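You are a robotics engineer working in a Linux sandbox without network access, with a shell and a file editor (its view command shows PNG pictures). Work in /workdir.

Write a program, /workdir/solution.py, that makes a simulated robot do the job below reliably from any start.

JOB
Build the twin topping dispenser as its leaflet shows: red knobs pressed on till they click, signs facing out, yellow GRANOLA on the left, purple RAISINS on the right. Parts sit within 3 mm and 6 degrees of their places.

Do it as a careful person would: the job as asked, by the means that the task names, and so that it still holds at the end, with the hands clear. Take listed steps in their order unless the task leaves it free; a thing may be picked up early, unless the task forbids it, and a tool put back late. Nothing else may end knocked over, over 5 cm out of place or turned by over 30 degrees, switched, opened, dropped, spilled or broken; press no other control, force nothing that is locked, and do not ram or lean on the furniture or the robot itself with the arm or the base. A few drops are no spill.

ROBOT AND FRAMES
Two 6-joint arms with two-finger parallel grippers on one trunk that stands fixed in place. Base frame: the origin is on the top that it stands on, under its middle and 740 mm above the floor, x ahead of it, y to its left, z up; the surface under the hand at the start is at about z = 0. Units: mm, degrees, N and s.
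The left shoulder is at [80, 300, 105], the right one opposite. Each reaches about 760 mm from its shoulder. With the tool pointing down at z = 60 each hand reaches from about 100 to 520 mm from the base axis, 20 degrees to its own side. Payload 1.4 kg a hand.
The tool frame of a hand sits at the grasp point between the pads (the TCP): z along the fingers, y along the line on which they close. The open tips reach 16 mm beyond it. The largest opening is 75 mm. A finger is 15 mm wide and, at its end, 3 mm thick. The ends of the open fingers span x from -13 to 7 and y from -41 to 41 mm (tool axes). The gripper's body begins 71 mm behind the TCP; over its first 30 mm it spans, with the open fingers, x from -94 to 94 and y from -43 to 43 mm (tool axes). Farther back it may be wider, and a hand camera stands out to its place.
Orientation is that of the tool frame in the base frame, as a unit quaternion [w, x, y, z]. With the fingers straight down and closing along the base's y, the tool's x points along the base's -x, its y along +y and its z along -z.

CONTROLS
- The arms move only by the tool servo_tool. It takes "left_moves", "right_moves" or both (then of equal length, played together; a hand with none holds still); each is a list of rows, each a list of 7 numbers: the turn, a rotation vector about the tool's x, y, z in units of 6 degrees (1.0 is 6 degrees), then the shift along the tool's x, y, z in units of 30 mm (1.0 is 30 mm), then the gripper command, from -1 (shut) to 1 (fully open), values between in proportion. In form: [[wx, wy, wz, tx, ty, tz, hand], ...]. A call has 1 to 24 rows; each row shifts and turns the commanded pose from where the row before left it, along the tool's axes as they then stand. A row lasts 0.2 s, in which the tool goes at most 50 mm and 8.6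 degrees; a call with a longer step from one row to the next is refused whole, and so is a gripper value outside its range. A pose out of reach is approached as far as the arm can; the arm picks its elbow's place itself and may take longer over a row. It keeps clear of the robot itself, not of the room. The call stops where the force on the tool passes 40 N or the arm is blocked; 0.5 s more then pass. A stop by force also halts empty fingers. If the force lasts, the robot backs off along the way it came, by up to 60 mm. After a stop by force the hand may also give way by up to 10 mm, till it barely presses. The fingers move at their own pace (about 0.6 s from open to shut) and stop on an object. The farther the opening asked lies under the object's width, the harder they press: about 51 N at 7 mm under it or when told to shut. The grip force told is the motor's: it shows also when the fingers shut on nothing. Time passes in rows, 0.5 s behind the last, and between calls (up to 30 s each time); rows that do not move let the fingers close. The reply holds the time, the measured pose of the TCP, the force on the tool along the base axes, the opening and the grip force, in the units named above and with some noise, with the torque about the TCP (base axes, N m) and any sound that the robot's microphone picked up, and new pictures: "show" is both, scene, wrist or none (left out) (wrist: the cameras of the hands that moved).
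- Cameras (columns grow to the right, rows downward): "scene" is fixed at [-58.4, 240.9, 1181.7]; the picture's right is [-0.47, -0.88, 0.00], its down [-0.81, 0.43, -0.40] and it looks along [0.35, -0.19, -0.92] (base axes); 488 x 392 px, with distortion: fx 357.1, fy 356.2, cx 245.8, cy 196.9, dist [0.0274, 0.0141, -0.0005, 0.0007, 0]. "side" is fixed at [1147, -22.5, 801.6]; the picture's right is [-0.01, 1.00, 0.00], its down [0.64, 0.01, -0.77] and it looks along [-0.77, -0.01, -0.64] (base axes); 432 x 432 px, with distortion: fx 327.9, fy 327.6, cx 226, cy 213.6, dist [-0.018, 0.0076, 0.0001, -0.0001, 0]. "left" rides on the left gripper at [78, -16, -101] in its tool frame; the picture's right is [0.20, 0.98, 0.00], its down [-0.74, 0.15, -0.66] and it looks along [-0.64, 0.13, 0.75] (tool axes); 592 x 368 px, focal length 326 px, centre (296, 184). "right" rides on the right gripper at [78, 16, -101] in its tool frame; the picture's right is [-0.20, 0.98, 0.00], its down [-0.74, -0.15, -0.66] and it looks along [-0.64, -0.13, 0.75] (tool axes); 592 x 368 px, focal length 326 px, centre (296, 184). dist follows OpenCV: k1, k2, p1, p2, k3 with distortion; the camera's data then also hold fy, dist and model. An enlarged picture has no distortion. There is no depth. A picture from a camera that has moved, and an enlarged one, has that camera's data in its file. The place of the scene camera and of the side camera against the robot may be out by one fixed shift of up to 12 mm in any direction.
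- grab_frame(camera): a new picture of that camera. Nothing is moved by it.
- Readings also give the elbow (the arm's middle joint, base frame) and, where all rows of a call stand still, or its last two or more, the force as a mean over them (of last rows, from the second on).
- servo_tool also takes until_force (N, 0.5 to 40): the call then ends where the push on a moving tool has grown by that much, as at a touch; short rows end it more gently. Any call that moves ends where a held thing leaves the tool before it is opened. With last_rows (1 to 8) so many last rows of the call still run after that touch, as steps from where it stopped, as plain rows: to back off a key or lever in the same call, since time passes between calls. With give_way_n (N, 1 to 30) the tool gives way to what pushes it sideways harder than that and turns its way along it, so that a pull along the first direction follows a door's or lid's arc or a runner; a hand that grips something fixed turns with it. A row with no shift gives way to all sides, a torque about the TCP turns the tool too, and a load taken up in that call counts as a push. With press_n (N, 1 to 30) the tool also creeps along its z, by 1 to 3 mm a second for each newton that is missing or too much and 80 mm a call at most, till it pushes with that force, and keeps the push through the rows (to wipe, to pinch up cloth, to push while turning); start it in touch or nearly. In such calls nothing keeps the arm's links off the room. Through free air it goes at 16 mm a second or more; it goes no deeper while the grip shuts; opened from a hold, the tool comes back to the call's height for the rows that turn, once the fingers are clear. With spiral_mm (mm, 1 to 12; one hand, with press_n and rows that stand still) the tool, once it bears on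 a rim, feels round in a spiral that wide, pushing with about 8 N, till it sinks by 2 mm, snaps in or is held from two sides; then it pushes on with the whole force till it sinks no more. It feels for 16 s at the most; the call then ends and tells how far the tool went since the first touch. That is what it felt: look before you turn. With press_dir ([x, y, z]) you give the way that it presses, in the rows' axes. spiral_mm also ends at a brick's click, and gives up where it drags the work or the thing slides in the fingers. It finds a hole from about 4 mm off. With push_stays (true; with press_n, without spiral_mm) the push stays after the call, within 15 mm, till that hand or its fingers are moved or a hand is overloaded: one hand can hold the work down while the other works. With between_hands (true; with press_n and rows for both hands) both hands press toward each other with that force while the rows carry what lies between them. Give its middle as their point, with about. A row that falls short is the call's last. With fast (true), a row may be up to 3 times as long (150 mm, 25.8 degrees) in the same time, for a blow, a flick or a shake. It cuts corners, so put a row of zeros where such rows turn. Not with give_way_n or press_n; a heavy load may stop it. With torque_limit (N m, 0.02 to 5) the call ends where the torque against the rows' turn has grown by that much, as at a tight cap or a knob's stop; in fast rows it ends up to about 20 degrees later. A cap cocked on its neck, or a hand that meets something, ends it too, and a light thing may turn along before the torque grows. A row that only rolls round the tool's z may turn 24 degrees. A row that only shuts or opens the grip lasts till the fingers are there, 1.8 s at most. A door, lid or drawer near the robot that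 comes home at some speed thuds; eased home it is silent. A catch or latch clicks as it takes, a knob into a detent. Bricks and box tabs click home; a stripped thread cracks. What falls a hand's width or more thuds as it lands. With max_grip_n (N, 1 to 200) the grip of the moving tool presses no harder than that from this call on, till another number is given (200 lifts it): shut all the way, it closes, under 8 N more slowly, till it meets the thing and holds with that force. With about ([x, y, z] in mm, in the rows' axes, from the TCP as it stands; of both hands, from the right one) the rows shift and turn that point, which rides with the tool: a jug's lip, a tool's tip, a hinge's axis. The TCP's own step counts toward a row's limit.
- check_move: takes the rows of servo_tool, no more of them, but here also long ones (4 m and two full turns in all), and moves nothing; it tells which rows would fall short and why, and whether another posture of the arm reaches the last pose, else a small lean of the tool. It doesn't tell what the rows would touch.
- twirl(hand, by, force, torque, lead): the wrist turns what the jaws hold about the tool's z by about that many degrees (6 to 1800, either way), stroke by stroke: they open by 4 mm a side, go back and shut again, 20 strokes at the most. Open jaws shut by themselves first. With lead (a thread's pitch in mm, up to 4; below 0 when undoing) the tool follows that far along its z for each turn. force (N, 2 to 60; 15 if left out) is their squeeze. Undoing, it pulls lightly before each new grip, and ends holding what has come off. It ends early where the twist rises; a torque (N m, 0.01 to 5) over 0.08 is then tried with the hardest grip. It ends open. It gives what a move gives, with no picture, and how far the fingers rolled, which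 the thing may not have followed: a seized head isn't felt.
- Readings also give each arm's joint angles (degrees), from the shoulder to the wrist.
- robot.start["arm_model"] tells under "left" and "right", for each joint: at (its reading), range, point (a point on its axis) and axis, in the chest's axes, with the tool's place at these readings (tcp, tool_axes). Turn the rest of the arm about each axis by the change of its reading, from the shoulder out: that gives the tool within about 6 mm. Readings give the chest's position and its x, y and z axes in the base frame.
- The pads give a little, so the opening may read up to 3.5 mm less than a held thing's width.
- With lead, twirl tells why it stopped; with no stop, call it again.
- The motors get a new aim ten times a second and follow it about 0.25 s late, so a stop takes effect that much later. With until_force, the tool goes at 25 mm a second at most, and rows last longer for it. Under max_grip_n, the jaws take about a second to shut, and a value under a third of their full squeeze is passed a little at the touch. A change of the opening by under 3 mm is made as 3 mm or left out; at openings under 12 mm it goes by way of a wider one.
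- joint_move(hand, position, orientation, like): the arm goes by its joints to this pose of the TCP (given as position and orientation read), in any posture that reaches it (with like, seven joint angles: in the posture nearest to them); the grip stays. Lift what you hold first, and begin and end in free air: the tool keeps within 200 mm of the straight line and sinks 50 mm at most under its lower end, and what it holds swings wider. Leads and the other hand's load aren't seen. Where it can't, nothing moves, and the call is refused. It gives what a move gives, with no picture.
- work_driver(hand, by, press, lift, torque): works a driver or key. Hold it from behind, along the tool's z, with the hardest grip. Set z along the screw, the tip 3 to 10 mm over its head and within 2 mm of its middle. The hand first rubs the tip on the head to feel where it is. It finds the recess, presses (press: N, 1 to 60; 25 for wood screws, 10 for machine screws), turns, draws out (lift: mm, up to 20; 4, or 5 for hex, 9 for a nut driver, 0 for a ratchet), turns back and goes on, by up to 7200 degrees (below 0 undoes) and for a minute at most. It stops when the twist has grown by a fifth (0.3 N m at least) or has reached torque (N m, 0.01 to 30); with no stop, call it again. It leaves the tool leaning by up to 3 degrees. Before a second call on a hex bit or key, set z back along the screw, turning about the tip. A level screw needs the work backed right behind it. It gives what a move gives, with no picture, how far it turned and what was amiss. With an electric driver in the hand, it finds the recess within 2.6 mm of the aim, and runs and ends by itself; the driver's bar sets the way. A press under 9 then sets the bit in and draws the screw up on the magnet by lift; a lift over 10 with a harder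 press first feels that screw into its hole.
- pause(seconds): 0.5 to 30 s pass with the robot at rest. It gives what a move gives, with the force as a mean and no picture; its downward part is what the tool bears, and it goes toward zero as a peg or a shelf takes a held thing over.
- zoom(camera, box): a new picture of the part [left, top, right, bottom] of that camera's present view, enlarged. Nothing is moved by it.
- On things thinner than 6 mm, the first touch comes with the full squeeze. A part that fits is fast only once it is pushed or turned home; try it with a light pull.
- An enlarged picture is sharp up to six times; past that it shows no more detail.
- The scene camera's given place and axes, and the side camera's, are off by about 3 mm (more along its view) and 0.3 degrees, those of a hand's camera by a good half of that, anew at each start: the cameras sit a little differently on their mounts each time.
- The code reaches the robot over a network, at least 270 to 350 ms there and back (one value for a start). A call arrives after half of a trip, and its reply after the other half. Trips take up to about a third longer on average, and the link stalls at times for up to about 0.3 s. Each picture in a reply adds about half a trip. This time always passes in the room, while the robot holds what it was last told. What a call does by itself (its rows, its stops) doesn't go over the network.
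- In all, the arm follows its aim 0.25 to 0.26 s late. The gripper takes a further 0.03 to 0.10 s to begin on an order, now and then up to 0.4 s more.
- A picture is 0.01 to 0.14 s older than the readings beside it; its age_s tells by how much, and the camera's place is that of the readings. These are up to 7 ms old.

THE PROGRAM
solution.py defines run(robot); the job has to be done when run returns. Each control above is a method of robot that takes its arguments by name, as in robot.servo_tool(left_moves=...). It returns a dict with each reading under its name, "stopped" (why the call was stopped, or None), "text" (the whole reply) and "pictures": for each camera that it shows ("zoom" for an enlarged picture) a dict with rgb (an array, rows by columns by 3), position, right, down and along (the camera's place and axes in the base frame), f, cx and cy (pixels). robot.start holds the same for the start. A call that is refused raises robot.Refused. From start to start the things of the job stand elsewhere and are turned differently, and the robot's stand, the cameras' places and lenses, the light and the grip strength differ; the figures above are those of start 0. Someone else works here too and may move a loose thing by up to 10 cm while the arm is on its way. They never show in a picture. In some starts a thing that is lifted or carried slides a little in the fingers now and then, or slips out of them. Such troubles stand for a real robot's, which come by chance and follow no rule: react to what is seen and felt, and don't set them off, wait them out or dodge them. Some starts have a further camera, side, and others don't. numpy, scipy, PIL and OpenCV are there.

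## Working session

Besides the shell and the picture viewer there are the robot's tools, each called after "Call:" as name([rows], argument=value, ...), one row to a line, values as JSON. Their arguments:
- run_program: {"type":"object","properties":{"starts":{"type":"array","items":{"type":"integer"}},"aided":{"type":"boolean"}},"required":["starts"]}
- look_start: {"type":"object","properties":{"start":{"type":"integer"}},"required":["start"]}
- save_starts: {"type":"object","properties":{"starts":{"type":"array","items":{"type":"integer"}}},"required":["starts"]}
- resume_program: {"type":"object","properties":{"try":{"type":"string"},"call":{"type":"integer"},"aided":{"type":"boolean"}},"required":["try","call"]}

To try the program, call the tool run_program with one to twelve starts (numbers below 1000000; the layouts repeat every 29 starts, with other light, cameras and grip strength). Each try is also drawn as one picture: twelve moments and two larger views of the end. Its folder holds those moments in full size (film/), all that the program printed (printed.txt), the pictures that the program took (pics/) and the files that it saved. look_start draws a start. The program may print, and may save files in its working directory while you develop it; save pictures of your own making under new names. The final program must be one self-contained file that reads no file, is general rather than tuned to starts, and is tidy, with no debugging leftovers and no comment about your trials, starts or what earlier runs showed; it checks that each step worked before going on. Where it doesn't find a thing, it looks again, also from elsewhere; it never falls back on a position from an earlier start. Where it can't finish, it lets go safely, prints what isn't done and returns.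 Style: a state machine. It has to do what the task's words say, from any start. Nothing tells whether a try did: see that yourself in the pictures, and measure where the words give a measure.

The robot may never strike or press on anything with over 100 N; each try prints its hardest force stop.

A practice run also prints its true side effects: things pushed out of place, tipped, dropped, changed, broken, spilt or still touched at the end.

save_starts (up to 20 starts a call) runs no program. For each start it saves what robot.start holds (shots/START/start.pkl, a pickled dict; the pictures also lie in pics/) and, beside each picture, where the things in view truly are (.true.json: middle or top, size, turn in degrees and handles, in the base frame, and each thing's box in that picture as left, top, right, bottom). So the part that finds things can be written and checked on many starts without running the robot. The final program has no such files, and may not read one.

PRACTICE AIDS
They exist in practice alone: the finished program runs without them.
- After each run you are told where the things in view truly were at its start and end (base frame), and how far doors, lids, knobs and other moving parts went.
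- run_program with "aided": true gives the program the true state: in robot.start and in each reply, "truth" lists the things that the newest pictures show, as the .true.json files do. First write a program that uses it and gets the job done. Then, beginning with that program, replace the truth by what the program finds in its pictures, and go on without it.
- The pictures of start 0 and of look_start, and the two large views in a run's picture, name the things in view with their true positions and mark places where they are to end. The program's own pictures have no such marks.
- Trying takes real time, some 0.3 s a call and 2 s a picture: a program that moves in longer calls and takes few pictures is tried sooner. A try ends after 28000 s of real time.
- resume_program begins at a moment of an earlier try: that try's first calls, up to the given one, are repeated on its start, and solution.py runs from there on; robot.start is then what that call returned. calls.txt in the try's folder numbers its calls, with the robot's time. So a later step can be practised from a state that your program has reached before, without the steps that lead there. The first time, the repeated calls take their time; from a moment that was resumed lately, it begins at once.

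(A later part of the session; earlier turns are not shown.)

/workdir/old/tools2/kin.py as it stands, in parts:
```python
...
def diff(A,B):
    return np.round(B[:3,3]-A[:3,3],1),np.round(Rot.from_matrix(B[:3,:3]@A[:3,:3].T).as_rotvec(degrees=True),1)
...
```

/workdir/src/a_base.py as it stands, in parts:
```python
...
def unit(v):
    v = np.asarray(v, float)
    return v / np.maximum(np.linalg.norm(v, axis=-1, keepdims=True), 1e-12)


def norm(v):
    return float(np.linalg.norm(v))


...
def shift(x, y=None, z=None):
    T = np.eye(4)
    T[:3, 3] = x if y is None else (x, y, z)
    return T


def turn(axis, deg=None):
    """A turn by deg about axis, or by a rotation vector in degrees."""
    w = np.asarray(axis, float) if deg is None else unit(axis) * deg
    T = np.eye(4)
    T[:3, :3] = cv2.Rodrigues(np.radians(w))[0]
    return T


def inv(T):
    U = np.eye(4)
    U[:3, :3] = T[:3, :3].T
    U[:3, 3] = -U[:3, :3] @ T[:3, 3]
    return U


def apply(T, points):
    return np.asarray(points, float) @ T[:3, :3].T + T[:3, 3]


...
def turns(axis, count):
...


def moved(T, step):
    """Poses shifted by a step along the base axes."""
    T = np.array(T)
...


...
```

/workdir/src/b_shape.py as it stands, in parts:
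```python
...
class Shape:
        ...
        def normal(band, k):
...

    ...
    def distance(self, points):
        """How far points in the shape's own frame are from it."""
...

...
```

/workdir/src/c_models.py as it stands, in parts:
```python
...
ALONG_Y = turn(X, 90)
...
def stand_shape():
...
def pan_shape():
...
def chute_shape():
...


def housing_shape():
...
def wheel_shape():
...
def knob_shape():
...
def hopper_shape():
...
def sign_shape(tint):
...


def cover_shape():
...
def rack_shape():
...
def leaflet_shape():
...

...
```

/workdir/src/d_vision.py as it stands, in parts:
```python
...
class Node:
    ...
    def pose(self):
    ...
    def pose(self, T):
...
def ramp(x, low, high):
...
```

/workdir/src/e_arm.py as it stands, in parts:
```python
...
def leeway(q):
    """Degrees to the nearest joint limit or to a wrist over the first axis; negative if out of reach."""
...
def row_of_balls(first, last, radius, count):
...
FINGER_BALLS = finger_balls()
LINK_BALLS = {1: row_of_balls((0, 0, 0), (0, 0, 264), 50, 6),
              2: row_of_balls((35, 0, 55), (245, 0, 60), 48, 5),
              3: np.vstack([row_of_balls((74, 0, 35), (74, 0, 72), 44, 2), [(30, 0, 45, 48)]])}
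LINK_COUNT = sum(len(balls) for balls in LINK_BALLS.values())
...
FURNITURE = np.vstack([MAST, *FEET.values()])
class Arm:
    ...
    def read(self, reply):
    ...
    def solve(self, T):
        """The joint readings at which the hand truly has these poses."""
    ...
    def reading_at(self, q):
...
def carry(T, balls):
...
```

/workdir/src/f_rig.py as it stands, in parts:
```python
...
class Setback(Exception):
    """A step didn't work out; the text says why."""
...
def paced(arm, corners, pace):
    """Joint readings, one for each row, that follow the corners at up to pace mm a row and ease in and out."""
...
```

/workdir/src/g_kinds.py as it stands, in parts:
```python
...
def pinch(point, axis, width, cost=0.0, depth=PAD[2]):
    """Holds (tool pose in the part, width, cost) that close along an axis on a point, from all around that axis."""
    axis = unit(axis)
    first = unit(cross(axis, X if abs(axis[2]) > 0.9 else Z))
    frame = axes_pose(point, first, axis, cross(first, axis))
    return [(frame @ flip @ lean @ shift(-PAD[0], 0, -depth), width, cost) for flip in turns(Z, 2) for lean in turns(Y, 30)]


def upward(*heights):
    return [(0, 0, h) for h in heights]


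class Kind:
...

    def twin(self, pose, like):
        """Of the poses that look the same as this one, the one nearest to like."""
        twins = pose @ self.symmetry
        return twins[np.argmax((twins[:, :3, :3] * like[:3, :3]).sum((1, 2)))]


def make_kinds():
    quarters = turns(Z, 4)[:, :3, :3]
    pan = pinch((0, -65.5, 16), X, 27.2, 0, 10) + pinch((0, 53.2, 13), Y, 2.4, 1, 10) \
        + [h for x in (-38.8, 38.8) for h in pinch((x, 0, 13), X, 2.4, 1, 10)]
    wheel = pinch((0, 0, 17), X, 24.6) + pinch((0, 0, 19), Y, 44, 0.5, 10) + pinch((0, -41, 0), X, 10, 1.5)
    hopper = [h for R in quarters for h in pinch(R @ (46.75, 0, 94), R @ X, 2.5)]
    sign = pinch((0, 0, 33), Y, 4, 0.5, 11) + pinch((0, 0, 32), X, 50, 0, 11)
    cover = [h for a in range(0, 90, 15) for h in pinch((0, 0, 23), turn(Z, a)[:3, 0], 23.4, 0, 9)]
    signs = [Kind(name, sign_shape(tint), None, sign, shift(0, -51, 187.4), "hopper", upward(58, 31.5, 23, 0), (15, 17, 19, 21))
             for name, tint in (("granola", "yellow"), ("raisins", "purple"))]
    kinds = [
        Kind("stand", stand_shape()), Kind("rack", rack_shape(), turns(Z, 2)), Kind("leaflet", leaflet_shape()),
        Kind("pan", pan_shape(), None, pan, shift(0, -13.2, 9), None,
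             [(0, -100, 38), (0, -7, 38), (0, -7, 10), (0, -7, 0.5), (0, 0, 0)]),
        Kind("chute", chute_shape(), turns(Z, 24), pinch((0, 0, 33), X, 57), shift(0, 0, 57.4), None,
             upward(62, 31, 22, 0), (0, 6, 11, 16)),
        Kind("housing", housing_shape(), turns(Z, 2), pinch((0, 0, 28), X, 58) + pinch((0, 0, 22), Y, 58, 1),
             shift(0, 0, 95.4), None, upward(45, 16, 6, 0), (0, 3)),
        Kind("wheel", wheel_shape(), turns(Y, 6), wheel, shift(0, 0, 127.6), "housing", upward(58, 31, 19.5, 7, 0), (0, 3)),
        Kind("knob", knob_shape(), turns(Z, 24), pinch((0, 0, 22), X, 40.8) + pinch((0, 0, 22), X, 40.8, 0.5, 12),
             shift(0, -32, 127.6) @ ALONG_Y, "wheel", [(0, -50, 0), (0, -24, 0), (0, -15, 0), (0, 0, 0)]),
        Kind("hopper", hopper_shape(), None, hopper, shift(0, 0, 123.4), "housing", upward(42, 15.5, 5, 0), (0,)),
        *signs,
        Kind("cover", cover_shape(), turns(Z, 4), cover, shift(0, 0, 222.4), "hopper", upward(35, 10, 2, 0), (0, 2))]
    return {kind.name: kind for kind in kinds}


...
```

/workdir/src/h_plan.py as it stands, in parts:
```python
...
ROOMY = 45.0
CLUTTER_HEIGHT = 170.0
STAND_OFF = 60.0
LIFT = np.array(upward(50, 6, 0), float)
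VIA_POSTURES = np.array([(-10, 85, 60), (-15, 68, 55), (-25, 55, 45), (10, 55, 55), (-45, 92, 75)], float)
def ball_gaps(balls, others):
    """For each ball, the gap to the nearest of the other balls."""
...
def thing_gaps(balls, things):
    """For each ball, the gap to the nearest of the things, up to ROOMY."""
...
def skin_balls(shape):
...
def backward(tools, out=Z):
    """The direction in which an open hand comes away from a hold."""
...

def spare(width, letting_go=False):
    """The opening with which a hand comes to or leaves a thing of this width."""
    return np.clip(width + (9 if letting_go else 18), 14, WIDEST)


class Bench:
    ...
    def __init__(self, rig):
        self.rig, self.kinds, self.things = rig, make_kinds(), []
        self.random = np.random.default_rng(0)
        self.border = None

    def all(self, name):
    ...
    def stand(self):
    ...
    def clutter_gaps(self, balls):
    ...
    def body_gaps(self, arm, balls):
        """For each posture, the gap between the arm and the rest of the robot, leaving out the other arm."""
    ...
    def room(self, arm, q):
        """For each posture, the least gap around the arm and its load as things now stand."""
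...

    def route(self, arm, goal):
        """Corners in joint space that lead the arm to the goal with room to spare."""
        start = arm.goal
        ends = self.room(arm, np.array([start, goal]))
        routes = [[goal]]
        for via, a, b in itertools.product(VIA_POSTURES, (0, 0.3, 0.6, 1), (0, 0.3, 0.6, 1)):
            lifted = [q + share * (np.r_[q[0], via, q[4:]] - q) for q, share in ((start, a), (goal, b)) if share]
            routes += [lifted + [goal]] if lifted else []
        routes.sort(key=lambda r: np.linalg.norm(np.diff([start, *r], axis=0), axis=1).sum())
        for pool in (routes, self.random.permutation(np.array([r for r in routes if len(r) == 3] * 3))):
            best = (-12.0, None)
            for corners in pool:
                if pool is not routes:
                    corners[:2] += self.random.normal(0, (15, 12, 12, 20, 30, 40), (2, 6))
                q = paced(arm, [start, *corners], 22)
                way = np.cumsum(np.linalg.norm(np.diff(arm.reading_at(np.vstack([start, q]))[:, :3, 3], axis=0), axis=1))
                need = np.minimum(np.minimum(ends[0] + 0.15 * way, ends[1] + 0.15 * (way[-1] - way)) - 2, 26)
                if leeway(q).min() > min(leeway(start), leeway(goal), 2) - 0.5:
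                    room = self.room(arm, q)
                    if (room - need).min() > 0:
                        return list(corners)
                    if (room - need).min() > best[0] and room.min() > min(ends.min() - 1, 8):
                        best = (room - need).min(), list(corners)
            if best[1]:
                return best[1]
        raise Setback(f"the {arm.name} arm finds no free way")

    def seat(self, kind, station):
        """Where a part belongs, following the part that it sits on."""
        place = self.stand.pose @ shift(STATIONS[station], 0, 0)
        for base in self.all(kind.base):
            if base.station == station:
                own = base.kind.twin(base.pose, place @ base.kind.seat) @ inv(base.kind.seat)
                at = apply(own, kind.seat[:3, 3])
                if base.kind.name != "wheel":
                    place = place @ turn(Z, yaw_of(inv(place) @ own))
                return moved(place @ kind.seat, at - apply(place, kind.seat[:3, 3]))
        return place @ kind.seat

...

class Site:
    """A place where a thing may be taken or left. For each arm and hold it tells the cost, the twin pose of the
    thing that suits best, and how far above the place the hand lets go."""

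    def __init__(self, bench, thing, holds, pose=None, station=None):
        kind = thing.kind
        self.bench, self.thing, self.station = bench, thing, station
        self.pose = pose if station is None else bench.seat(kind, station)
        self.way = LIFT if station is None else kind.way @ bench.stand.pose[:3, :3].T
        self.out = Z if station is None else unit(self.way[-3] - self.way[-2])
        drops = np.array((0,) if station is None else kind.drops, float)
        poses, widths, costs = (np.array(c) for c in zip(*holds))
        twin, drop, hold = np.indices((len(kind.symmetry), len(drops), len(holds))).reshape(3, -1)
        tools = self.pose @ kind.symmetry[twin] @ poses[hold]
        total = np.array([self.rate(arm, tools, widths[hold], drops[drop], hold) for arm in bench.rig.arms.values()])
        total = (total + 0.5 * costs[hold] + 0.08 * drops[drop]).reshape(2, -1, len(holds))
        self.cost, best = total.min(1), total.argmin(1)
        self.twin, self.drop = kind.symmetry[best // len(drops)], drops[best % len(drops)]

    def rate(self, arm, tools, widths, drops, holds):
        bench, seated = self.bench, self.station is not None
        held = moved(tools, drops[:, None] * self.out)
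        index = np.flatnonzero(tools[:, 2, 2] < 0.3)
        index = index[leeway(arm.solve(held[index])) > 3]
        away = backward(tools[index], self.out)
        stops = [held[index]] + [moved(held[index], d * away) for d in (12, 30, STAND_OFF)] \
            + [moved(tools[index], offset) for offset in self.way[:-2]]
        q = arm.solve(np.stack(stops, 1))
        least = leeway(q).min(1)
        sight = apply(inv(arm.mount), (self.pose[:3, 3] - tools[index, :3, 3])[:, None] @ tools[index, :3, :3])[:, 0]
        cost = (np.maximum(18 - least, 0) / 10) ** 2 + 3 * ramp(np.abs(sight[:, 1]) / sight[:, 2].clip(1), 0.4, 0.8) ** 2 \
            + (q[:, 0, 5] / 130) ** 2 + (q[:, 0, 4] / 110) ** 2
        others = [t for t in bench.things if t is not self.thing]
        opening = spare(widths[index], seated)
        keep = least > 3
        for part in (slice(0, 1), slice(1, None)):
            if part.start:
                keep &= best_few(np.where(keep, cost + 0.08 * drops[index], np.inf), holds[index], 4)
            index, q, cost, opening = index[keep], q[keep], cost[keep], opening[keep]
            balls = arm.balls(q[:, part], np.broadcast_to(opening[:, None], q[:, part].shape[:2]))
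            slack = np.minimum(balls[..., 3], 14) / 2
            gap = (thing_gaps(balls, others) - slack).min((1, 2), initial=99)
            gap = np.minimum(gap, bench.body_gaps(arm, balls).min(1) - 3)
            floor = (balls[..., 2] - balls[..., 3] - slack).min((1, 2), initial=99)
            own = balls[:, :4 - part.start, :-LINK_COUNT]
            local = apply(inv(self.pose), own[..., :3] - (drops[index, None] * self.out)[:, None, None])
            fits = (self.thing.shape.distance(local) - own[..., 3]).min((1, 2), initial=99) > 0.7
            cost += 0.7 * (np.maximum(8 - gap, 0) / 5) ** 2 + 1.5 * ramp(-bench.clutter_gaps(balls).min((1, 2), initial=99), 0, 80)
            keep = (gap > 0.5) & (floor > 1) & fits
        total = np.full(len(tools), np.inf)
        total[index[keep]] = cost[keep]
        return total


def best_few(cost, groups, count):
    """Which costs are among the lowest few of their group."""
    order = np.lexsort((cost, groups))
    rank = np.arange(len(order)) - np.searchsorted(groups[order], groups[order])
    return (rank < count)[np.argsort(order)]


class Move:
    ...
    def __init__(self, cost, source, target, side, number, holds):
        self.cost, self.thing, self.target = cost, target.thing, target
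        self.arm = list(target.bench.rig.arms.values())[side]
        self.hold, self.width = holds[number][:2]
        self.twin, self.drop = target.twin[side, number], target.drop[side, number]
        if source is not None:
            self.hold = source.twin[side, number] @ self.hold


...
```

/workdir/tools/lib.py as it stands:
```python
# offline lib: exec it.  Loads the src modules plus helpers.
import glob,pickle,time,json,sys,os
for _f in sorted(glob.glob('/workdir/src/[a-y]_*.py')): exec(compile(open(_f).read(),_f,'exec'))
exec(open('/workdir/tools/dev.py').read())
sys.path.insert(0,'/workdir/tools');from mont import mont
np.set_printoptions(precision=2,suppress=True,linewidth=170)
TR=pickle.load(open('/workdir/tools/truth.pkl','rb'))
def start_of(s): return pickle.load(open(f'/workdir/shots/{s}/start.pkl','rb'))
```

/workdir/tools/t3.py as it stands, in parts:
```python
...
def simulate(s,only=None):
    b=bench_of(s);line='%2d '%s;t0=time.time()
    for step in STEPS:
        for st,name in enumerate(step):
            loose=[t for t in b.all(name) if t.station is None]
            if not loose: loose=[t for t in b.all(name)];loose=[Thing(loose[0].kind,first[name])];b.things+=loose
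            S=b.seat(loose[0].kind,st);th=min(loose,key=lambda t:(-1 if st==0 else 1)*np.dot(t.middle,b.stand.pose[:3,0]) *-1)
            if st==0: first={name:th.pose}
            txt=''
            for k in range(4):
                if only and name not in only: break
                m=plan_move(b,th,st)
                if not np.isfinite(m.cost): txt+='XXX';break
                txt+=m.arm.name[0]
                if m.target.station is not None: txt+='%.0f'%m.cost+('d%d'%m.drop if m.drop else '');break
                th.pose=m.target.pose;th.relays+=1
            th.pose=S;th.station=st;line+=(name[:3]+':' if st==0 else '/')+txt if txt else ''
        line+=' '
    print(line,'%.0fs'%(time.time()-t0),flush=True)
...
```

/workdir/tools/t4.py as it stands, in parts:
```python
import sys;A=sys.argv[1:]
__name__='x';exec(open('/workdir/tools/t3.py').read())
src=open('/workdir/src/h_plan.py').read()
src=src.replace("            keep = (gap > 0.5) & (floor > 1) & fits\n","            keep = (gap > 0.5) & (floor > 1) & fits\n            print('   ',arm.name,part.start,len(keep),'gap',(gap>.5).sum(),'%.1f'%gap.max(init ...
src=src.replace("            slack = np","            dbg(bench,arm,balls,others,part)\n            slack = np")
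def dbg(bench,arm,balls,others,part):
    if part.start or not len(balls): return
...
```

View /workdir/v/a.png

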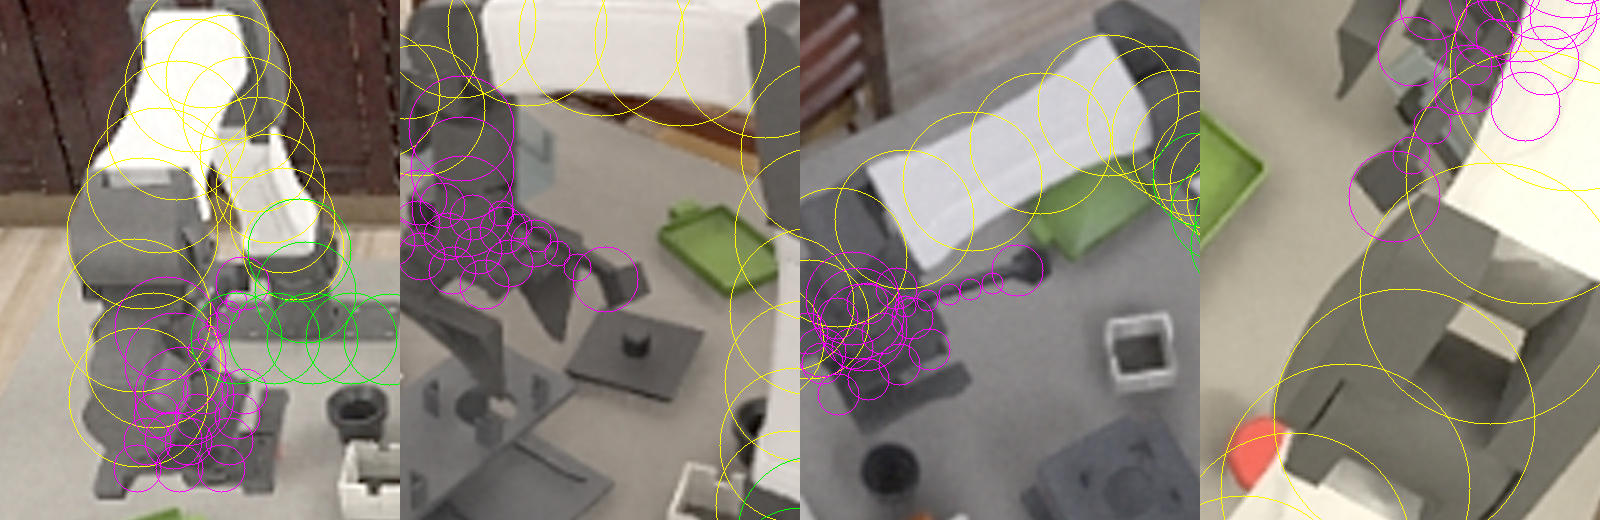

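```bash
cd /workdir && python - <<'E'
p='/workdir/src/e_arm.py';s=open(p).read()
s=s.replace('''LINK_BALLS = {1: row_of_balls((0, 0, 0), (0, 0, 264), 50, 6),
              2: row_of_balls((35, 0, 55), (245, 0, 60), 48, 5),''','''LINK_BALLS = {1: row_of_balls((0, 0, 0), (0, 0, 264), (50, 44, 40, 39, 40, 45, 50), 7),
              2: row_of_balls((35, 0, 55), (245, 0, 60), (48, 43, 39, 39, 43, 46), 6),''')
open(p,'w').write(s)
E
export OMP_NUM_THREADS=1 OPENBLAS_NUM_THREADS=1; (python tools/t3.py 'range(0,29,2)' > /tmp/a.txt &  python tools/t3.py 'range(1,29,2)' > /tmp/b.txt; wait); cat /tmp/a.txt /tmp/b.txt | grep -v stand | sort -n
```

```text
 0 pan:l1/r6 chu:l1d16/r2d16 hou:l0/r2 whe:l2d3/r2d3 kno:r1/r1 hop:ll4/r7 gra:rr3d21/r4d21 cov:l0/r0  4s
 1 pan:l1/rl0 chu:r2d16/r3d16 hou:r2/r2 whe:rr1d3/r4d3 kno:l0/l0 hop:rr2/XXX gra:XXX/XXX cov:r0/XXX  12s
 2 pan:l4/XXX chu:r1d16/r2d16 hou:l0/rr0 whe:r3d3/r3 kno:l1/l1 hop:l3/rr2 gra:rl3d21/XXX cov:l0/r0  5s
 3 pan:ll1/XXX chu:r2d16/r2d16 hou:l0/l0 whe:l1/l1 kno:l1/XXX hop:l5/rr1 gra:rr4d21/lr3d21 cov:l0/r0  5s
 4 pan:XXX/XXX chu:r5d16/r2d16 hou:r0/rr0 whe:r3/rr1 kno:l1/l2 hop:lr2/r7 gra:rr4d21/XXX cov:r0/r0  11s
 5 pan:ll5/rrr1 chu:r2d16/r2d16 hou:l0/r1 whe:l1/r4 kno:r1/l1 hop:l2/rr3 gra:l4d21/rl3d21 cov:l0/r0  4s
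 6 pan:lr0/XXX chu:r1d16/r1d16 hou:r2/rr0 whe:l2d3/r2 kno:l1/l1 hop:lr3/r1 gra:l3d21/rr4d21 cov:l0/r0  5s
 7 pan:XXX/r2 chu:r2d16/l2d16 hou:l2/r2 whe:r1d3/r4d3 kno:r1/r1 hop:l4/r3 gra:l3d21/l3d21 cov:l0/r0  2s
 8 pan:l6/r1 chu:r2d16/r1d16 hou:r0/r1 whe:l2d3/r1 kno:l1/l1 hop:lr3/rr3 gra:rr3d21/l3d21 cov:l0/l0  5s
 9 pan:XXX/rr6 chu:r2d16/r1d16 hou:r4/r1 whe:rr1/rl1d3 kno:XXX/XXX hop:rlr2/lr2 gra:rr3d21/rr3d21 cov:r1/r1  13s
10 pan:XXX/XXX chu:r1d16/r2d16 hou:l1/r2 whe:r1d3/r3d3 kno:XXX/XXX hop:lr3/rl9 gra:r5d21/l3d21 cov:l0/rl0  8s
11 pan:rr4/XXX chu:l2d16/r2d16 hou:l0/r1 whe:r1d3/r1d3 kno:l1/r1 hop:l6/rr2 gra:r3d21/l3d21 cov:l0/r0  3s
12 pan:lr1/r2 chu:l3d16/l2d16 hou:l3/r0 whe:r1/r1 kno:lr0/lr0 hop:lr2/r3 gra:lr2d21/l4d21 cov:l2/r0  6s
13 pan:ll1/r5 chu:l1d16/r2d16 hou:l0/l0 whe:l1/r1d3 kno:r1/r1 hop:l5/rr5 gra:lr3d21/l3d21 cov:l0/r0  5s
14 pan:XXX/XXX chu:l2d16/l2d16 hou:l0/ll0 whe:l3d3/ll1 kno:XXX/XXX hop:r3/l3 gra:ll3d21/XXX cov:l0/l0  10s
15 pan:l3/XXX chu:r2d16/l1d16 hou:l0/r1 whe:l1/l1 kno:l1/l3 hop:l6/r3 gra:r4d17/r5d21 cov:l0/r0  3s
16 pan:rr1/lr0 chu:l1d16/ll2d16 hou:r1/l2 whe:r1/r1 kno:r2/r1 hop:rl1/lr2 gra:rr2d21/rr3d21 cov:r0/l0  6s
17 pan:XXX/XXX chu:l1d16/r3d16 hou:r1/l1 whe:r2d3/l2d3 kno:XXX/XXX hop:rr3/ll4 gra:rr5d21/rrl4d21 cov:r0/l0  8s
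18 pan:l1/rr2 chu:l1d16/r1d16 hou:l1/r5d3 whe:l1d3/r3 kno:r1/l1 hop:l4/rr3 gra:l3d21/rl3d21 cov:l0/r0  4s
19 pan:XXX/XXX chu:r1d16/r2d16 hou:r1/rr0 whe:r3/r1 kno:l1/l2 hop:r3/rr2 gra:rr5d21/rr4d21 cov:r0/r0  6s
20 pan:l3/r5 chu:l2d16/l2d16 hou:l0/l0 whe:l3/r1d3 kno:l1/l1 hop:lr5/r3 gra:rl4d21/r4d21 cov:l0/r0  3s
21 pan:l1/r7 chu:r2d16/l2d16 hou:l0/r0 whe:l4d3/r1d3 kno:r1/r1 hop:lr3/r5 gra:lr4d21/r3d21 cov:l0/r0  4s
22 pan:XXX/XXX chu:r1d16/l2d16 hou:r0/l2 whe:r2d3/l3 kno:XXX/XXX hop:rr2/ll5 gra:lr5d21/ll3d21 cov:r0/l0  6s
23 pan:l5/rr1 chu:l2d16/r1d16 hou:l1/r0 whe:l1d3/r2 kno:l1/l1 hop:l3/rr4 gra:r4d21/l5d21 cov:l0/r0  3s
24 pan:ll1/l2 chu:r2d16/l1d16 hou:r0/l0 whe:r4d3/l1 kno:l1/l2 hop:r2/lr2 gra:rr4d21/rr3d21 cov:r0/l0  4s
25 pan:ll1/r4 chu:l4d16/l2d16 hou:l0/l0 whe:l1/r1d3 kno:r1/r1 hop:l3/r3 gra:rr3d21/r3d21 cov:l0/l0  2s
26 pan:XXX/rr1 chu:l2d16/l2d16 hou:r1/r0 whe:r1d3/r3d3 kno:r1/r1 hop:l6/rr4 gra:l3d21/l3d21 cov:l0/r0  3s
27 pan:rl2/rl2 chu:l2d16/r1d16 hou:r0/r0 whe:r1d3/r3 kno:l1/l1 hop:l3/rr4 gra:l3d21/rr4d19 cov:l0/r0  5s
28 pan:l5/rl1 chu:r2d16/r1d16 hou:l0/r1 whe:l1/r2d3 kno:r1/l1 hop:lr4/rr4 gra:l3d21/l3d21 cov:l0/r0  3s
```

```bash
cd /workdir && for a in "4 pan 0" "10 pan 0" "14 pan 0" "10 knob 0" "4 raisins 1"; do echo "== $a"; python tools/t4.py $a | cut -c1-210 | sed -n '/^seat/,$p'; done; python tools/t4.py 4 raisins 1 | cut -c1-200 | sed '/^seat/,$d'
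```

```text
== 4 pan 0
seat
         stand ball 37 [ 319. -206.   18.    3.] -1.7 body 79
         cover ball 75 [ 397. -112.   49.   35.] -23.4 body 183
         stand ball 29 [ 410. -199.   66.   12.] -18.3 body 181
    left 0 8 gap 0 -1.7 floor 1 fits 2 gap&floor 0 all 0
    left 1 0 gap 0 -99.0 floor 0 fits 0 gap&floor 0 all 0
         stand ball 54 [ 321. -233.   93.   10.] -12.5 body 78
         stand ball 27 [ 317. -225.  110.   12.] -16.1 body 52
         stand ball 24 [ 370. -249.   83.   10.] -16.7 body 214
    right 0 31 gap 0 -12.5 floor 28 fits 22 gap&floor 0 all 0
    right 1 0 gap 0 -99.0 floor 0 fits 0 gap&floor 0 all 0
   []
   []
== 10 pan 0
seat
         stand ball 1 [162. -38.  21.   2.] 7.5 body 41
         stand ball 0 [158. -37.  20.   2.] 7.4 body 23
         stand ball 0 [159. -37.  20.   2.] 6.7 body 4
    left 0 41 gap 3 7.5 floor 28 fits 32 gap&floor 3 all 3
    left 1 3 gap 0 -29.2 floor 3 fits 3 gap&floor 0 all 0
         stand ball 1 [162. -38.  21.   2.] 7.5 body 41
         stand ball 0 [158. -37.  20.   2.] 7.4 body 23
         stand ball 0 [159. -37.  20.   2.] 6.7 body 7
    right 0 46 gap 3 7.5 floor 41 fits 35 gap&floor 3 all 3
    right 1 3 gap 0 -29.2 floor 3 fits 3 gap&floor 0 all 0
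   []
   []
== 14 pan 0
seat
         stand ball 78 [302. 141. 123.  21.] -11.6 body 199
         stand ball 78 [284. 140.  98.  21.] -15.2 body 196
         stand ball 24 [308. 148.  83.  10.] -16.7 body 137
    left 0 34 gap 0 -11.6 floor 24 fits 20 gap&floor 0 all 0
    left 1 0 gap 0 -99.0 floor 0 fits 0 gap&floor 0 all 0
         stand ball 30 [304. 138.  83.  12.] -20.2 body 124
         stand ball 61 [312. 118.  83.  12.] -20.2 body 164
         stand ball 65 [323.  97.  80.  17.] -25.4 body 177
    right 0 17 gap 0 -17.3 floor 4 fits 7 gap&floor 0 all 0
    right 1 0 gap 0 -99.0 floor 0 fits 0 gap&floor 0 all 0
   []
   []
== 10 knob 0
seat
         wheel ball 32 [185. -50. 126.   2.] 18.9 body -19
         wheel ball 1 [197.   0. 119.   2.] 18.7 body -14
         housing ball 2 [186. -51. 134.   2.] 18.6 body -48
    left 0 180 gap 83 14.9 floor 180 fits 180 gap&floor 83 all 83
    left 1 68 gap 23 20.3 floor 68 fits 68 gap&floor 23 all 23
         housing ball 2 [189. -50. 118.   2.] 16.3 body -36
         housing ball 2 [190. -50. 117.   2.] 15.5 body -19
         housing ball 2 [189. -51. 124.   2.] 15.5 body -9
    right 0 125 gap 52 14.8 floor 125 fits 125 gap&floor 52 all 52
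    right 1 52 gap 22 20.0 floor 52 fits 52 gap&floor 22 all 22
   ['20 w40 z[0, -9, -5] c0.4 d0', '50 w40 z[0, -9, -5] c0.6 d0', '51 w40 z[0, -10, -3] c0.8 d0', '10 w40 z[0, 9, -5] c0.9 d0', '21 w40 z[0, -10, -3] c1.2 d0', '40 w40 z[0, 9, -5] c1.2 d0', '9 w40 z[0, 10, -3] 
   ['8 w40 z[0, 10, -1] c0.5 d0', '7 w40 z[0, 10, 1] c0.6 d0', '38 w40 z[0, 10, -1] c0.7 d0', '37 w40 z[0, 10, 1] c0.8 d0', '6 w40 z[0, 10, 3] c1.0 d0', '36 w40 z[0, 10, 3] c1.4 d0', '9 w40 z[0, 10, -3] c2.0 d0
== 4 raisins 1
seat
         hopper ball 73 [ 321. -302.  234.   17.] -19.0 body 130
         hopper ball 73 [ 321. -302.  232.   17.] -21.0 body 130
         hopper ball 73 [ 321. -302.  230.   17.] -23.0 body 130
    left 0 4 gap 0 -19.0 floor 4 fits 4 gap&floor 0 all 0
    left 1 0 gap 0 -99.0 floor 0 fits 0 gap&floor 0 all 0
         hopper ball 2 [ 286. -354.  233.    2.] 3.8 body 107
         hopper ball 1 [ 289. -354.  235.    2.] 3.3 body 107
         hopper ball 2 [ 286. -354.  231.    2.] 2.9 body 106
    right 0 7 gap 5 3.8 floor 7 fits 7 gap&floor 5 all 5
    right 1 5 gap 5 13.6 floor 5 fits 5 gap&floor 5 all 5
   []
   ['101 w50 z[0, 7, -7] c3.1 d21', '102 w50 z[0, 6, -8] c4.4 d19']
source [ 512. -288.    4.]
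    left 0 0 gap 0 -99.0 floor 0 fits 0 gap&floor 0 all 0
    left 1 0 gap 0 -99.0 floor 0 fits 0 gap&floor 0 all 0
         hopper ball 78 [ 405. -270.  136.   21.] -1.3 body 177
         housing ball 78 [ 386. -270.  111.   21.] -16.4 body 216
         stand ball 78 [ 374. -269.   83.   21.] -29.7 body 216
    right 0 7 gap 0 -1.3 floor 4 fits 7 gap&floor 0 all 0
    right 1 0 gap 0 -99.0 floor 0 fits 0 gap&floor 0 all 0
   []
   []
```

```bash
cd /workdir && python - <<'E'
exec(open('/workdir/tools/lib.py').read())
m=start_of(0)['arm_model']['left']
print([j['range'] for j in (m['joints'] if 'joints' in m else m) if 'range' in j])
E
python - <<'E'
p='/workdir/src/g_kinds.py';s=open(p).read()
s=s.replace('turns(Y, 30)]','turns(Y, 40)]')
old=s[s.index('def upward('):s.index('    def twin(')]
new='''def downward(heights, drops=(0,)):
    """Ways straight down, one for each height at which the part may be let go."""
    return [[(0, 0, h) for h in (*heights, drop)] for drop in drops]


class Kind:
    """Each way lists offsets from the seat: those where the part is lined up, one just inside the base part,
    and the one where it is let go."""

    def __init__(self, name, shape, symmetry=None, holds=(), seat=None, base=None, ways=(), rests=(), grip=200):
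        self.name, self.shape, self.seat, self.base, self.grip = name, shape, seat, base, grip
        self.symmetry = np.eye(4)[None] if symmetry is None else symmetry
        self.ways = np.array(ways, float)
        self.rests = [moved(R, -Z * apply(R, shape.hull)[:, 2].min()) for R in (np.eye(4), *rests)]
        twins = {min(map(tuple, (self.symmetry @ hold[0] + 1e-4).round(1).reshape(-1, 16))): hold for hold in holds}
        self.holds = list(twins.values())

'''
s=s.replace(old,new)
old=s[s.index('    hopper = [h'):s.index('    return {kind.name')]
new='''    hopper = [h for R in quarters for y in (-27, 0, 27) for h in pinch(R @ (46.75, y, 94), R @ X, 2.5, abs(y) / 15)]
    sign = pinch((0, 0, 33), Y, 4, 0.5, 11) + pinch((0, 0, 32), X, 50, 0, 11)
    cover = [h for a in range(0, 90, 18) for h in pinch((0, 0, 23), turn(Z, a)[:3, 0], 23.4, 0, 9)]
    signs = [Kind(name, sign_shape(tint), None, sign, shift(0, -51, 187.4), "hopper", downward((50, 31.5, 23), (15, 18, 21)))
             for name, tint in (("granola", "yellow"), ("raisins", "purple"))]
    under_shelf = [[(x, y, z), (0, -7, z), (0, -7, 10), (0, -7, 0.5), (0, 0, 0)]
                   for x, y in ((0, -92), (-120, -20), (120, -20)) for z in (18, 40)]
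    kinds = [
        Kind("stand", stand_shape()), Kind("rack", rack_shape(), turns(Z, 2)), Kind("leaflet", leaflet_shape()),
        Kind("pan", pan_shape(), None, pan, shift(0, -13.2, 9), None, under_shelf),
        Kind("chute", chute_shape(), turns(Z, 24), pinch((0, 0, 33), X, 57), shift(0, 0, 57.4), None,
             downward((62, 31, 23), (0, 8, 12, 16))),
        Kind("housing", housing_shape(), turns(Z, 2), pinch((0, 0, 28), X, 58) + pinch((0, 0, 22), Y, 58, 1),
             shift(0, 0, 95.4), None, downward((32, 16, 6), (0, 3))),
        Kind("wheel", wheel_shape(), turns(Y, 6), wheel, shift(0, 0, 127.6), "housing", downward((44, 19.5, 7), (0, 3))),
        Kind("knob", knob_shape(), turns(Z, 24), pinch((0, 0, 22), X, 40.8) + pinch((0, 0, 22), X, 40.8, 0.5, 12),
             shift(0, -32, 127.6) @ ALONG_Y, "wheel", [[(0, -y, 0) for y in (38, 24, 15, 0)]]),
        Kind("hopper", hopper_shape(), None, hopper, shift(0, 0, 123.4), "housing", downward((38, 15.5, 5))),
        *signs,
        Kind("cover", cover_shape(), turns(Z, 4), cover, shift(0, 0, 222.4), "hopper", downward((24, 10, 3), (0, 2)))]
'''
s=s.replace(old,new);open(p,'w').write(s)

p='/workdir/src/h_plan.py';s=open(p).read()
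s=s.replace('''STAND_OFF = 60.0
LIFT = np.array(upward(50, 6, 0), float)''','''STAND_OFF = 28.0
LIFT = np.array(downward((20, 10, 5)), float)''')
s=s.replace("        self.border = None\n","        self.border, self.taboo = None, []\n")
old=s[s.index('    def route('):s.index('    def seat(')]
new='''    def shortfall(self, arm, corners, ends, margin):
        """By how much a way misses the margin, which may shrink toward the ends to the room that is there."""
        q = np.vstack([corners[0], paced(arm, corners, 20)])
        if leeway(q).min() < min(leeway(q[[0, -1]]).min(), 2) - 0.5:
            return np.inf
        way = np.cumsum(np.r_[0, np.linalg.norm(np.diff(arm.reading_at(q)[:, :3, 3], axis=0), axis=1)])
        need = np.minimum(np.minimum(ends[0] + margin / 200 * way, ends[1] + margin / 200 * (way[-1] - way)) - 2, margin)
        return (need - self.room(arm, q)).max()

    def escape(self, arm, start, room):
        """Grow a tree of small steps out of a tight spot till the way up is free."""
        nodes, parents, needs, tried = [start], [0], [min(room - 1.5, 14)], np.zeros(1)
        for _ in range(60):
            q = np.array(nodes)
            above = lifted(q, VIA_POSTURES[2], 1)
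            worth = np.linalg.norm(q - above, axis=1) - 2 * np.array(needs) + 6 * tried + self.random.normal(0, 2, len(q))
            chosen = np.argsort(worth)[:8]
            k = chosen[0]
            if self.shortfall(arm, [q[k], above[k]], (needs[k] + 2, ROOMY), 14) <= 0:
                corners = [above[k]]
                while k:
                    corners.append(q[k])
                    k = parents[k]
                return corners[::-1]
            tried[chosen] += 1
            source = np.repeat(chosen, 10)
            step = self.random.normal(0, (1.6, 1.6, 2, 3.5, 3.5, 5), (len(source), 6)) + 2 * unit(above - q)[source]
            rooms = self.room(arm, q[source] + np.multiply.outer((0.5, 1), step))
            good = np.flatnonzero((rooms.min(0) > np.array(needs)[source]) & (leeway(q[source] + step) > 1.5))
            nodes += list(q[source[good]] + step[good])
            parents += list(source[good])
            needs += [min(max(needs[source[i]], rooms[1, i] - 5), 14) for i in good]
            tried = np.pad(tried, (0, len(good)))
        raise Setback(f"the {arm.name} arm finds no free way")

    def route(self, arm, goal, start=None):
        """Corners in joint space that lead the arm to the goal with room to spare."""
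        start = arm.goal if start is None else start
        ends = self.room(arm, np.array([start, goal]))
        routes = [[start, goal]]
        for via, a, b in itertools.product(VIA_POSTURES, (0, 0.3, 0.6, 1), (0, 0.3, 0.6, 1)):
            routes += [[start, *(lifted(q, via, share) for q, share in ((start, a), (goal, b)) if share), goal]] * bool(a + b)
        routes.sort(key=lambda corners: np.linalg.norm(np.diff(corners, axis=0), axis=1).sum())
        for corners in routes:
            if self.shortfall(arm, corners, ends, 26) <= 0:
                return corners[1:]
        up, down = self.escape(arm, start, ends[0]), self.escape(arm, goal, ends[1])
        if self.shortfall(arm, [up[-1], down[-1]], (ROOMY, ROOMY), 10) > 0:
            raise Setback(f"the {arm.name} arm finds no free way")
        return up + down[::-1] + [goal]

'''
s=s.replace(old,new)
s=s.replace('''def spare(width''','''def lifted(q, via, share):
    """Postures with the shoulder, elbow and wrist bent by a share toward those of a via."""
    return q + share * np.isin(range(6), (1, 2, 3)) * (np.r_[0, via, 0, 0] - q)


def spare(width''')
old=s[s.index('class Site:'):s.index('def best_few(')]
new='''class Site:
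    """A place where a thing may be taken or left. For each arm and hold it tells the cost, and the twin pose of the
    thing and the way that suit best."""

    def __init__(self, bench, thing, holds, pose=None, station=None):
        kind = thing.kind
        self.bench, self.thing, self.station = bench, thing, station
        self.others = [t for t in bench.things if t is not thing]
        self.pose = pose if station is None else bench.seat(kind, station)
        ways = LIFT if station is None else kind.ways @ bench.stand.pose[:3, :3].T
        self.out = unit(ways[0, -3] - ways[0, -2])
        poses, widths, costs = (np.array(c) for c in zip(*holds))
        twin, way, hold = np.indices((len(kind.symmetry), len(ways), len(holds))).reshape(3, -1)
        tools = self.pose @ kind.symmetry[twin] @ poses[hold]
        extra = 0.5 * costs[hold] + np.array([self.way_cost(w) for w in ways])[way]
        total = np.array([self.rate(arm, tools, widths[hold], ways[way], hold, extra) for arm in bench.rig.arms.values()])
        total = total.reshape(2, -1, len(holds))
        self.cost, best = total.min(1), total.argmin(1)
        self.twin, self.way = kind.symmetry[best // len(ways)], best % len(ways)

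    def way_cost(self, way):
        """A high release costs a little; the load has to pass the loose things and start in free air."""
        if self.station is None:
            return 0.0
        balls = carry(np.array([moved(self.pose, o) for o in np.linspace(way[0], way[1], 5)]), skin_balls(self.thing.shape))
        loose = [t for t in self.others if t.station is None and t is not self.bench.stand]
        gap = min(thing_gaps(balls, loose).min(), thing_gaps(balls[0], self.others).min() + 4,
                  ball_gaps(balls, FURNITURE).min())
        return 0.08 * norm(way[-1]) + (max(15 - gap, 0) / 8) ** 2 if gap > 4 else np.inf

    def rate(self, arm, tools, widths, ways, holds, extra):
        bench, held = self.bench, moved(tools, ways[:, -1])
        index = np.flatnonzero((tools[:, 2, 2] < 0.3) & np.isfinite(extra))
        index = index[leeway(arm.solve(held[index])) > 2]
        away, offsets = backward(tools[index], self.out), ways[index]
        stops = [moved(held[index], d * away) for d in (0, 12, STAND_OFF)] \\
            + [moved(tools[index], offset) for offset in (offsets[:, 0], offsets[:, :2].mean(1), offsets[:, 1])]
        q = arm.solve(np.stack(stops, 1))
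        least = leeway(q).min(1)
        sight = apply(inv(arm.mount), (self.pose[:3, 3] - tools[index, :3, 3])[:, None] @ tools[index, :3, :3])[:, 0]
        cost = extra[index] + (np.maximum(16 - least, 0) / 9) ** 2 + (q[:, 0, 5] / 130) ** 2 + (q[:, 0, 4] / 110) ** 2 \\
            + 2 * ramp(np.abs(sight[:, 1]) / sight[:, 2].clip(1), 0.4, 0.8) ** 2
        for failed in (posture for who, posture in bench.taboo if who is arm):
            cost += 6 * np.exp(-((q - failed) ** 2).sum(-1).min(1) / 15 ** 2)
        opening = spare(widths[index], self.station is not None)
        keep = least > 2
        for part in (slice(0, 1), slice(1, None)):
            if part.start:
                keep &= best_few(np.where(keep, cost, np.inf), holds[index], 6)
            index, q, cost, opening = index[keep], q[keep], cost[keep], opening[keep]
            balls = arm.balls(q[:, part], np.broadcast_to(opening[:, None], q[:, part].shape[:2]))
            slack = np.minimum(balls[..., 3], 12) / 2
            gap = (thing_gaps(balls, self.others) - slack).min((1, 2), initial=99)
            gap = np.minimum(gap, bench.body_gaps(arm, balls).min(1) - 3)
            floor = (balls[..., 2] - balls[..., 3] - slack).min((1, 2), initial=99)
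            own = balls[:, :3 - part.start, :-LINK_COUNT]
            local = apply(inv(self.pose), own[..., :3] - ways[index, -1, None, None])
            fits = (self.thing.shape.distance(local) - own[..., 3]).min((1, 2), initial=99) > 0.7
            cost += 0.7 * (np.maximum(8 - gap, 0) / 5) ** 2 + 1.5 * ramp(-bench.clutter_gaps(balls).min((1, 2), initial=99), 0, 80)
            keep = (gap > 0.5) & (floor > 1) & fits
        total = np.full(len(tools), np.inf)
        total[index[keep]] = cost[keep]
        return total


'''
s=s.replace(old,new)
s=s.replace("self.twin, self.drop = target.twin[side, number], target.drop[side, number]","self.twin = target.twin[side, number]\n        self.way = LIFT[0] if target.station is None else self.thing.kind.ways[target.way[side, number]]")
open(p,'w').write(s)
p='/workdir/tools/t3.py';s=open(p).read()
s=s.replace("('d%d'%m.drop if m.drop else '')","('d%d'%m.way[-1,2] if m.way[-1,2] and name!='chute' else '')");open(p,'w').write(s)
p='/workdir/tools/t4.py';s=open(p).read()
s=s.replace("S.drop[","S.way[").replace("balls,others,part)\\n","balls,self.others,part)\\n").replace(",14)/2",",12)/2");open(p,'w').write(s)
E
cat > tools/all29.sh <<'E'
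export OMP_NUM_THREADS=1 OPENBLAS_NUM_THREADS=1; t=$1; shift; (python $t 'range(0,29,2)' "$@" > /tmp/a.txt &  python $t 'range(1,29,2)' "$@" > /tmp/b.txt; wait); cat /tmp/a.txt /tmp/b.txt | grep -v "'stand'" | sort -n -s
E
bash tools/all29.sh tools/t3.py
```

```text
 0 pan:l1/r2 chu:r1/l2 hou:l0/r2 whe:l2d3/r2d3 kno:l0/l0 hop:ll2/r5 gra:l4d21/r3d21 cov:l0/r0  6s
 1 pan:r4/rl1 chu:r2/r2 hou:r1/r1 whe:r5d3/r2d3 kno:l0/l0 hop:rr1/r4 gra:XXX/XXX cov:r0/XXX  12s
 2 pan:l3/rr2 chu:r2/r2 hou:l0/r2 whe:r2d3/r2d3 kno:r1/l1 hop:l2/rr1 gra:r7d18/rr3d21 cov:l0/r0  9s
 3 pan:ll1/l2 chu:r2/r2 hou:l0/l0 whe:l1/l1 kno:l1/l1 hop:l2/rl1 gra:rl3d21/ll3d21 cov:l0/r0  9s
 4 pan:r2/rr2 chu:r4/r2 hou:r0/r1 whe:r1d3/r4d3 kno:r0/r1 hop:lr1/r5 gra:rr2d21/rr2d21 cov:r0/r0  10s
 5 pan:lr1/rr4 chu:r2/r2 hou:l0/r0 whe:l1/r1d3 kno:l1/l1 hop:l1/rr3 gra:l4d21/l4d21 cov:l0/r0  7s
 6 pan:lr1/rr2 chu:l1/r1 hou:r1/rr0 whe:l2d3/r2d3 kno:r0/l1 hop:lr1/r1 gra:l3d21/rr2d21 cov:r0/r0  9s
 7 pan:l2/r2 chu:r2/l2 hou:l1/r0 whe:r1d3/r1d3 kno:r1/r1 hop:l2/r1 gra:l3d21/l3d21 cov:l0/r0  2s
 8 pan:l5/l1 chu:r2/r2 hou:r0/r1 whe:l2d3/r1 kno:l0/l1 hop:lr2/rr2 gra:l5d21/l3d21 cov:l0/l0  9s
 9 pan:rr2/lr3 chu:r2/r1 hou:r2/r0 whe:r3d3/rl1d3 kno:XXX/XXX hop:rlr1/lr1 gra:rr3d21/rr3d21 cov:r0/r0  23s
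10 pan:r4/r5 chu:r1/r2 hou:l1/r1 whe:r1d3/r2d3 kno:XXX/l2 hop:lr1/rl3 gra:r3d21/l3d21 cov:l0/r1  9s
11 pan:l2/rr3 chu:l2/r2 hou:l0/r0 whe:r1d3/r1d3 kno:l1/r1 hop:l2/rr1 gra:r3d21/l3d21 cov:l0/r0  5s
12 pan:lr1/r2 chu:l3/l2 hou:l1/r0 whe:r1/r1 kno:lr0/lr0 hop:l4/r1 gra:lr2d21/l3d21 cov:l1/r0  6s
13 pan:ll1/r1 chu:l2/r2 hou:l0/l0 whe:l1d3/r1d3 kno:l1/l1 hop:l3/rl1 gra:r4d21/l4d21 cov:l0/r0  6s
14 pan:rl2/l5 chu:l1/l2 hou:l0/l4 whe:l2d3/ll1d3 kno:XXX/XXX hop:r2/l1 gra:ll3d21/ll3d21 cov:l0/l0  10s
15 pan:l2/rl1 chu:r2/l1 hou:l0/l0 whe:l1/l1 kno:l0/l1 hop:l4/r2 gra:rl2d21/r4d21 cov:l0/r0  3s
16 pan:rr0/l5 chu:l1/ll2 hou:r1/l1 whe:r1/r1 kno:r2/r1 hop:rl1/lr1 gra:rr2d21/r4d21 cov:r0/l0  10s
17 pan:r8/l5 chu:l1/r2 hou:r1/l1 whe:r2d3/l2d3 kno:XXX/XXX hop:rr1/ll2 gra:rr4d21/rl3d21 cov:r0/l0  11s
18 pan:l1/rr1 chu:l1/r1 hou:l1/r2d3 whe:l1d3/r1d3 kno:r1/l1 hop:l2/rr1 gra:l3d21/rr3d21 cov:l0/r0  6s
19 pan:lr2/rr3 chu:r1/r2 hou:r2/rr0 whe:r1d3/r1d3 kno:l1/l2 hop:r2/rr1 gra:rr3d21/rr3d21 cov:r0/r0  10s
20 pan:l1/l1 chu:l2/r2 hou:l0/l0 whe:l2d3/r1d3 kno:l0/l0 hop:ll1/r2 gra:rl2d21/r3d21 cov:l0/l0  6s
21 pan:l1/r5 chu:r2/r2 hou:l0/r0 whe:l2d3/r1d3 kno:l0/l1 hop:lr2/r3 gra:ll3d21/r3d21 cov:l0/r0  7s
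22 pan:r7/l5 chu:l2/r1 hou:r0/l1 whe:r2d3/l2d3 kno:XXX/XXX hop:rr1/l2 gra:lr4d21/ll3d21 cov:r0/l0  9s
23 pan:l4/rr1 chu:r1/l2 hou:l0/r0 whe:l1d3/r1 kno:l1/l1 hop:l1/rr2 gra:r3d21/l4d21 cov:l0/r0  6s
24 pan:l1/l1 chu:r2/l2 hou:r0/l0 whe:r2d3/l1 kno:l1/l1 hop:r1/lr1 gra:rl3d21/rr3d21 cov:r0/l0  7s
25 pan:ll1/r2 chu:l3/r2 hou:l0/l0 whe:l1d3/r1d3 kno:l0/l1 hop:l1/r1 gra:rl3d21/r3d21 cov:l0/r0  4s
26 pan:l2/rr1 chu:l2/l1 hou:l0/r0 whe:r1d3/r2d3 kno:r1/r1 hop:l3/rr2 gra:l3d21/l3d21 cov:l0/r0  5s
27 pan:lr1/rl1 chu:l2/r2 hou:r0/r0 whe:l1d3/r1d3 kno:l1/r1 hop:l1/rr2 gra:l3d21/rr3d21 cov:l0/r0  8s
28 pan:l3/rl1 chu:r1/r2 hou:l0/r1 whe:l1/r2d3 kno:l1/l1 hop:lr1/rr2 gra:l3d21/l3d21 cov:l0/r0  8sTraceback (most recent call last):
  File "<stdin>", line 3, in <module>
TypeError: string indices must be integers, not 'str'
```

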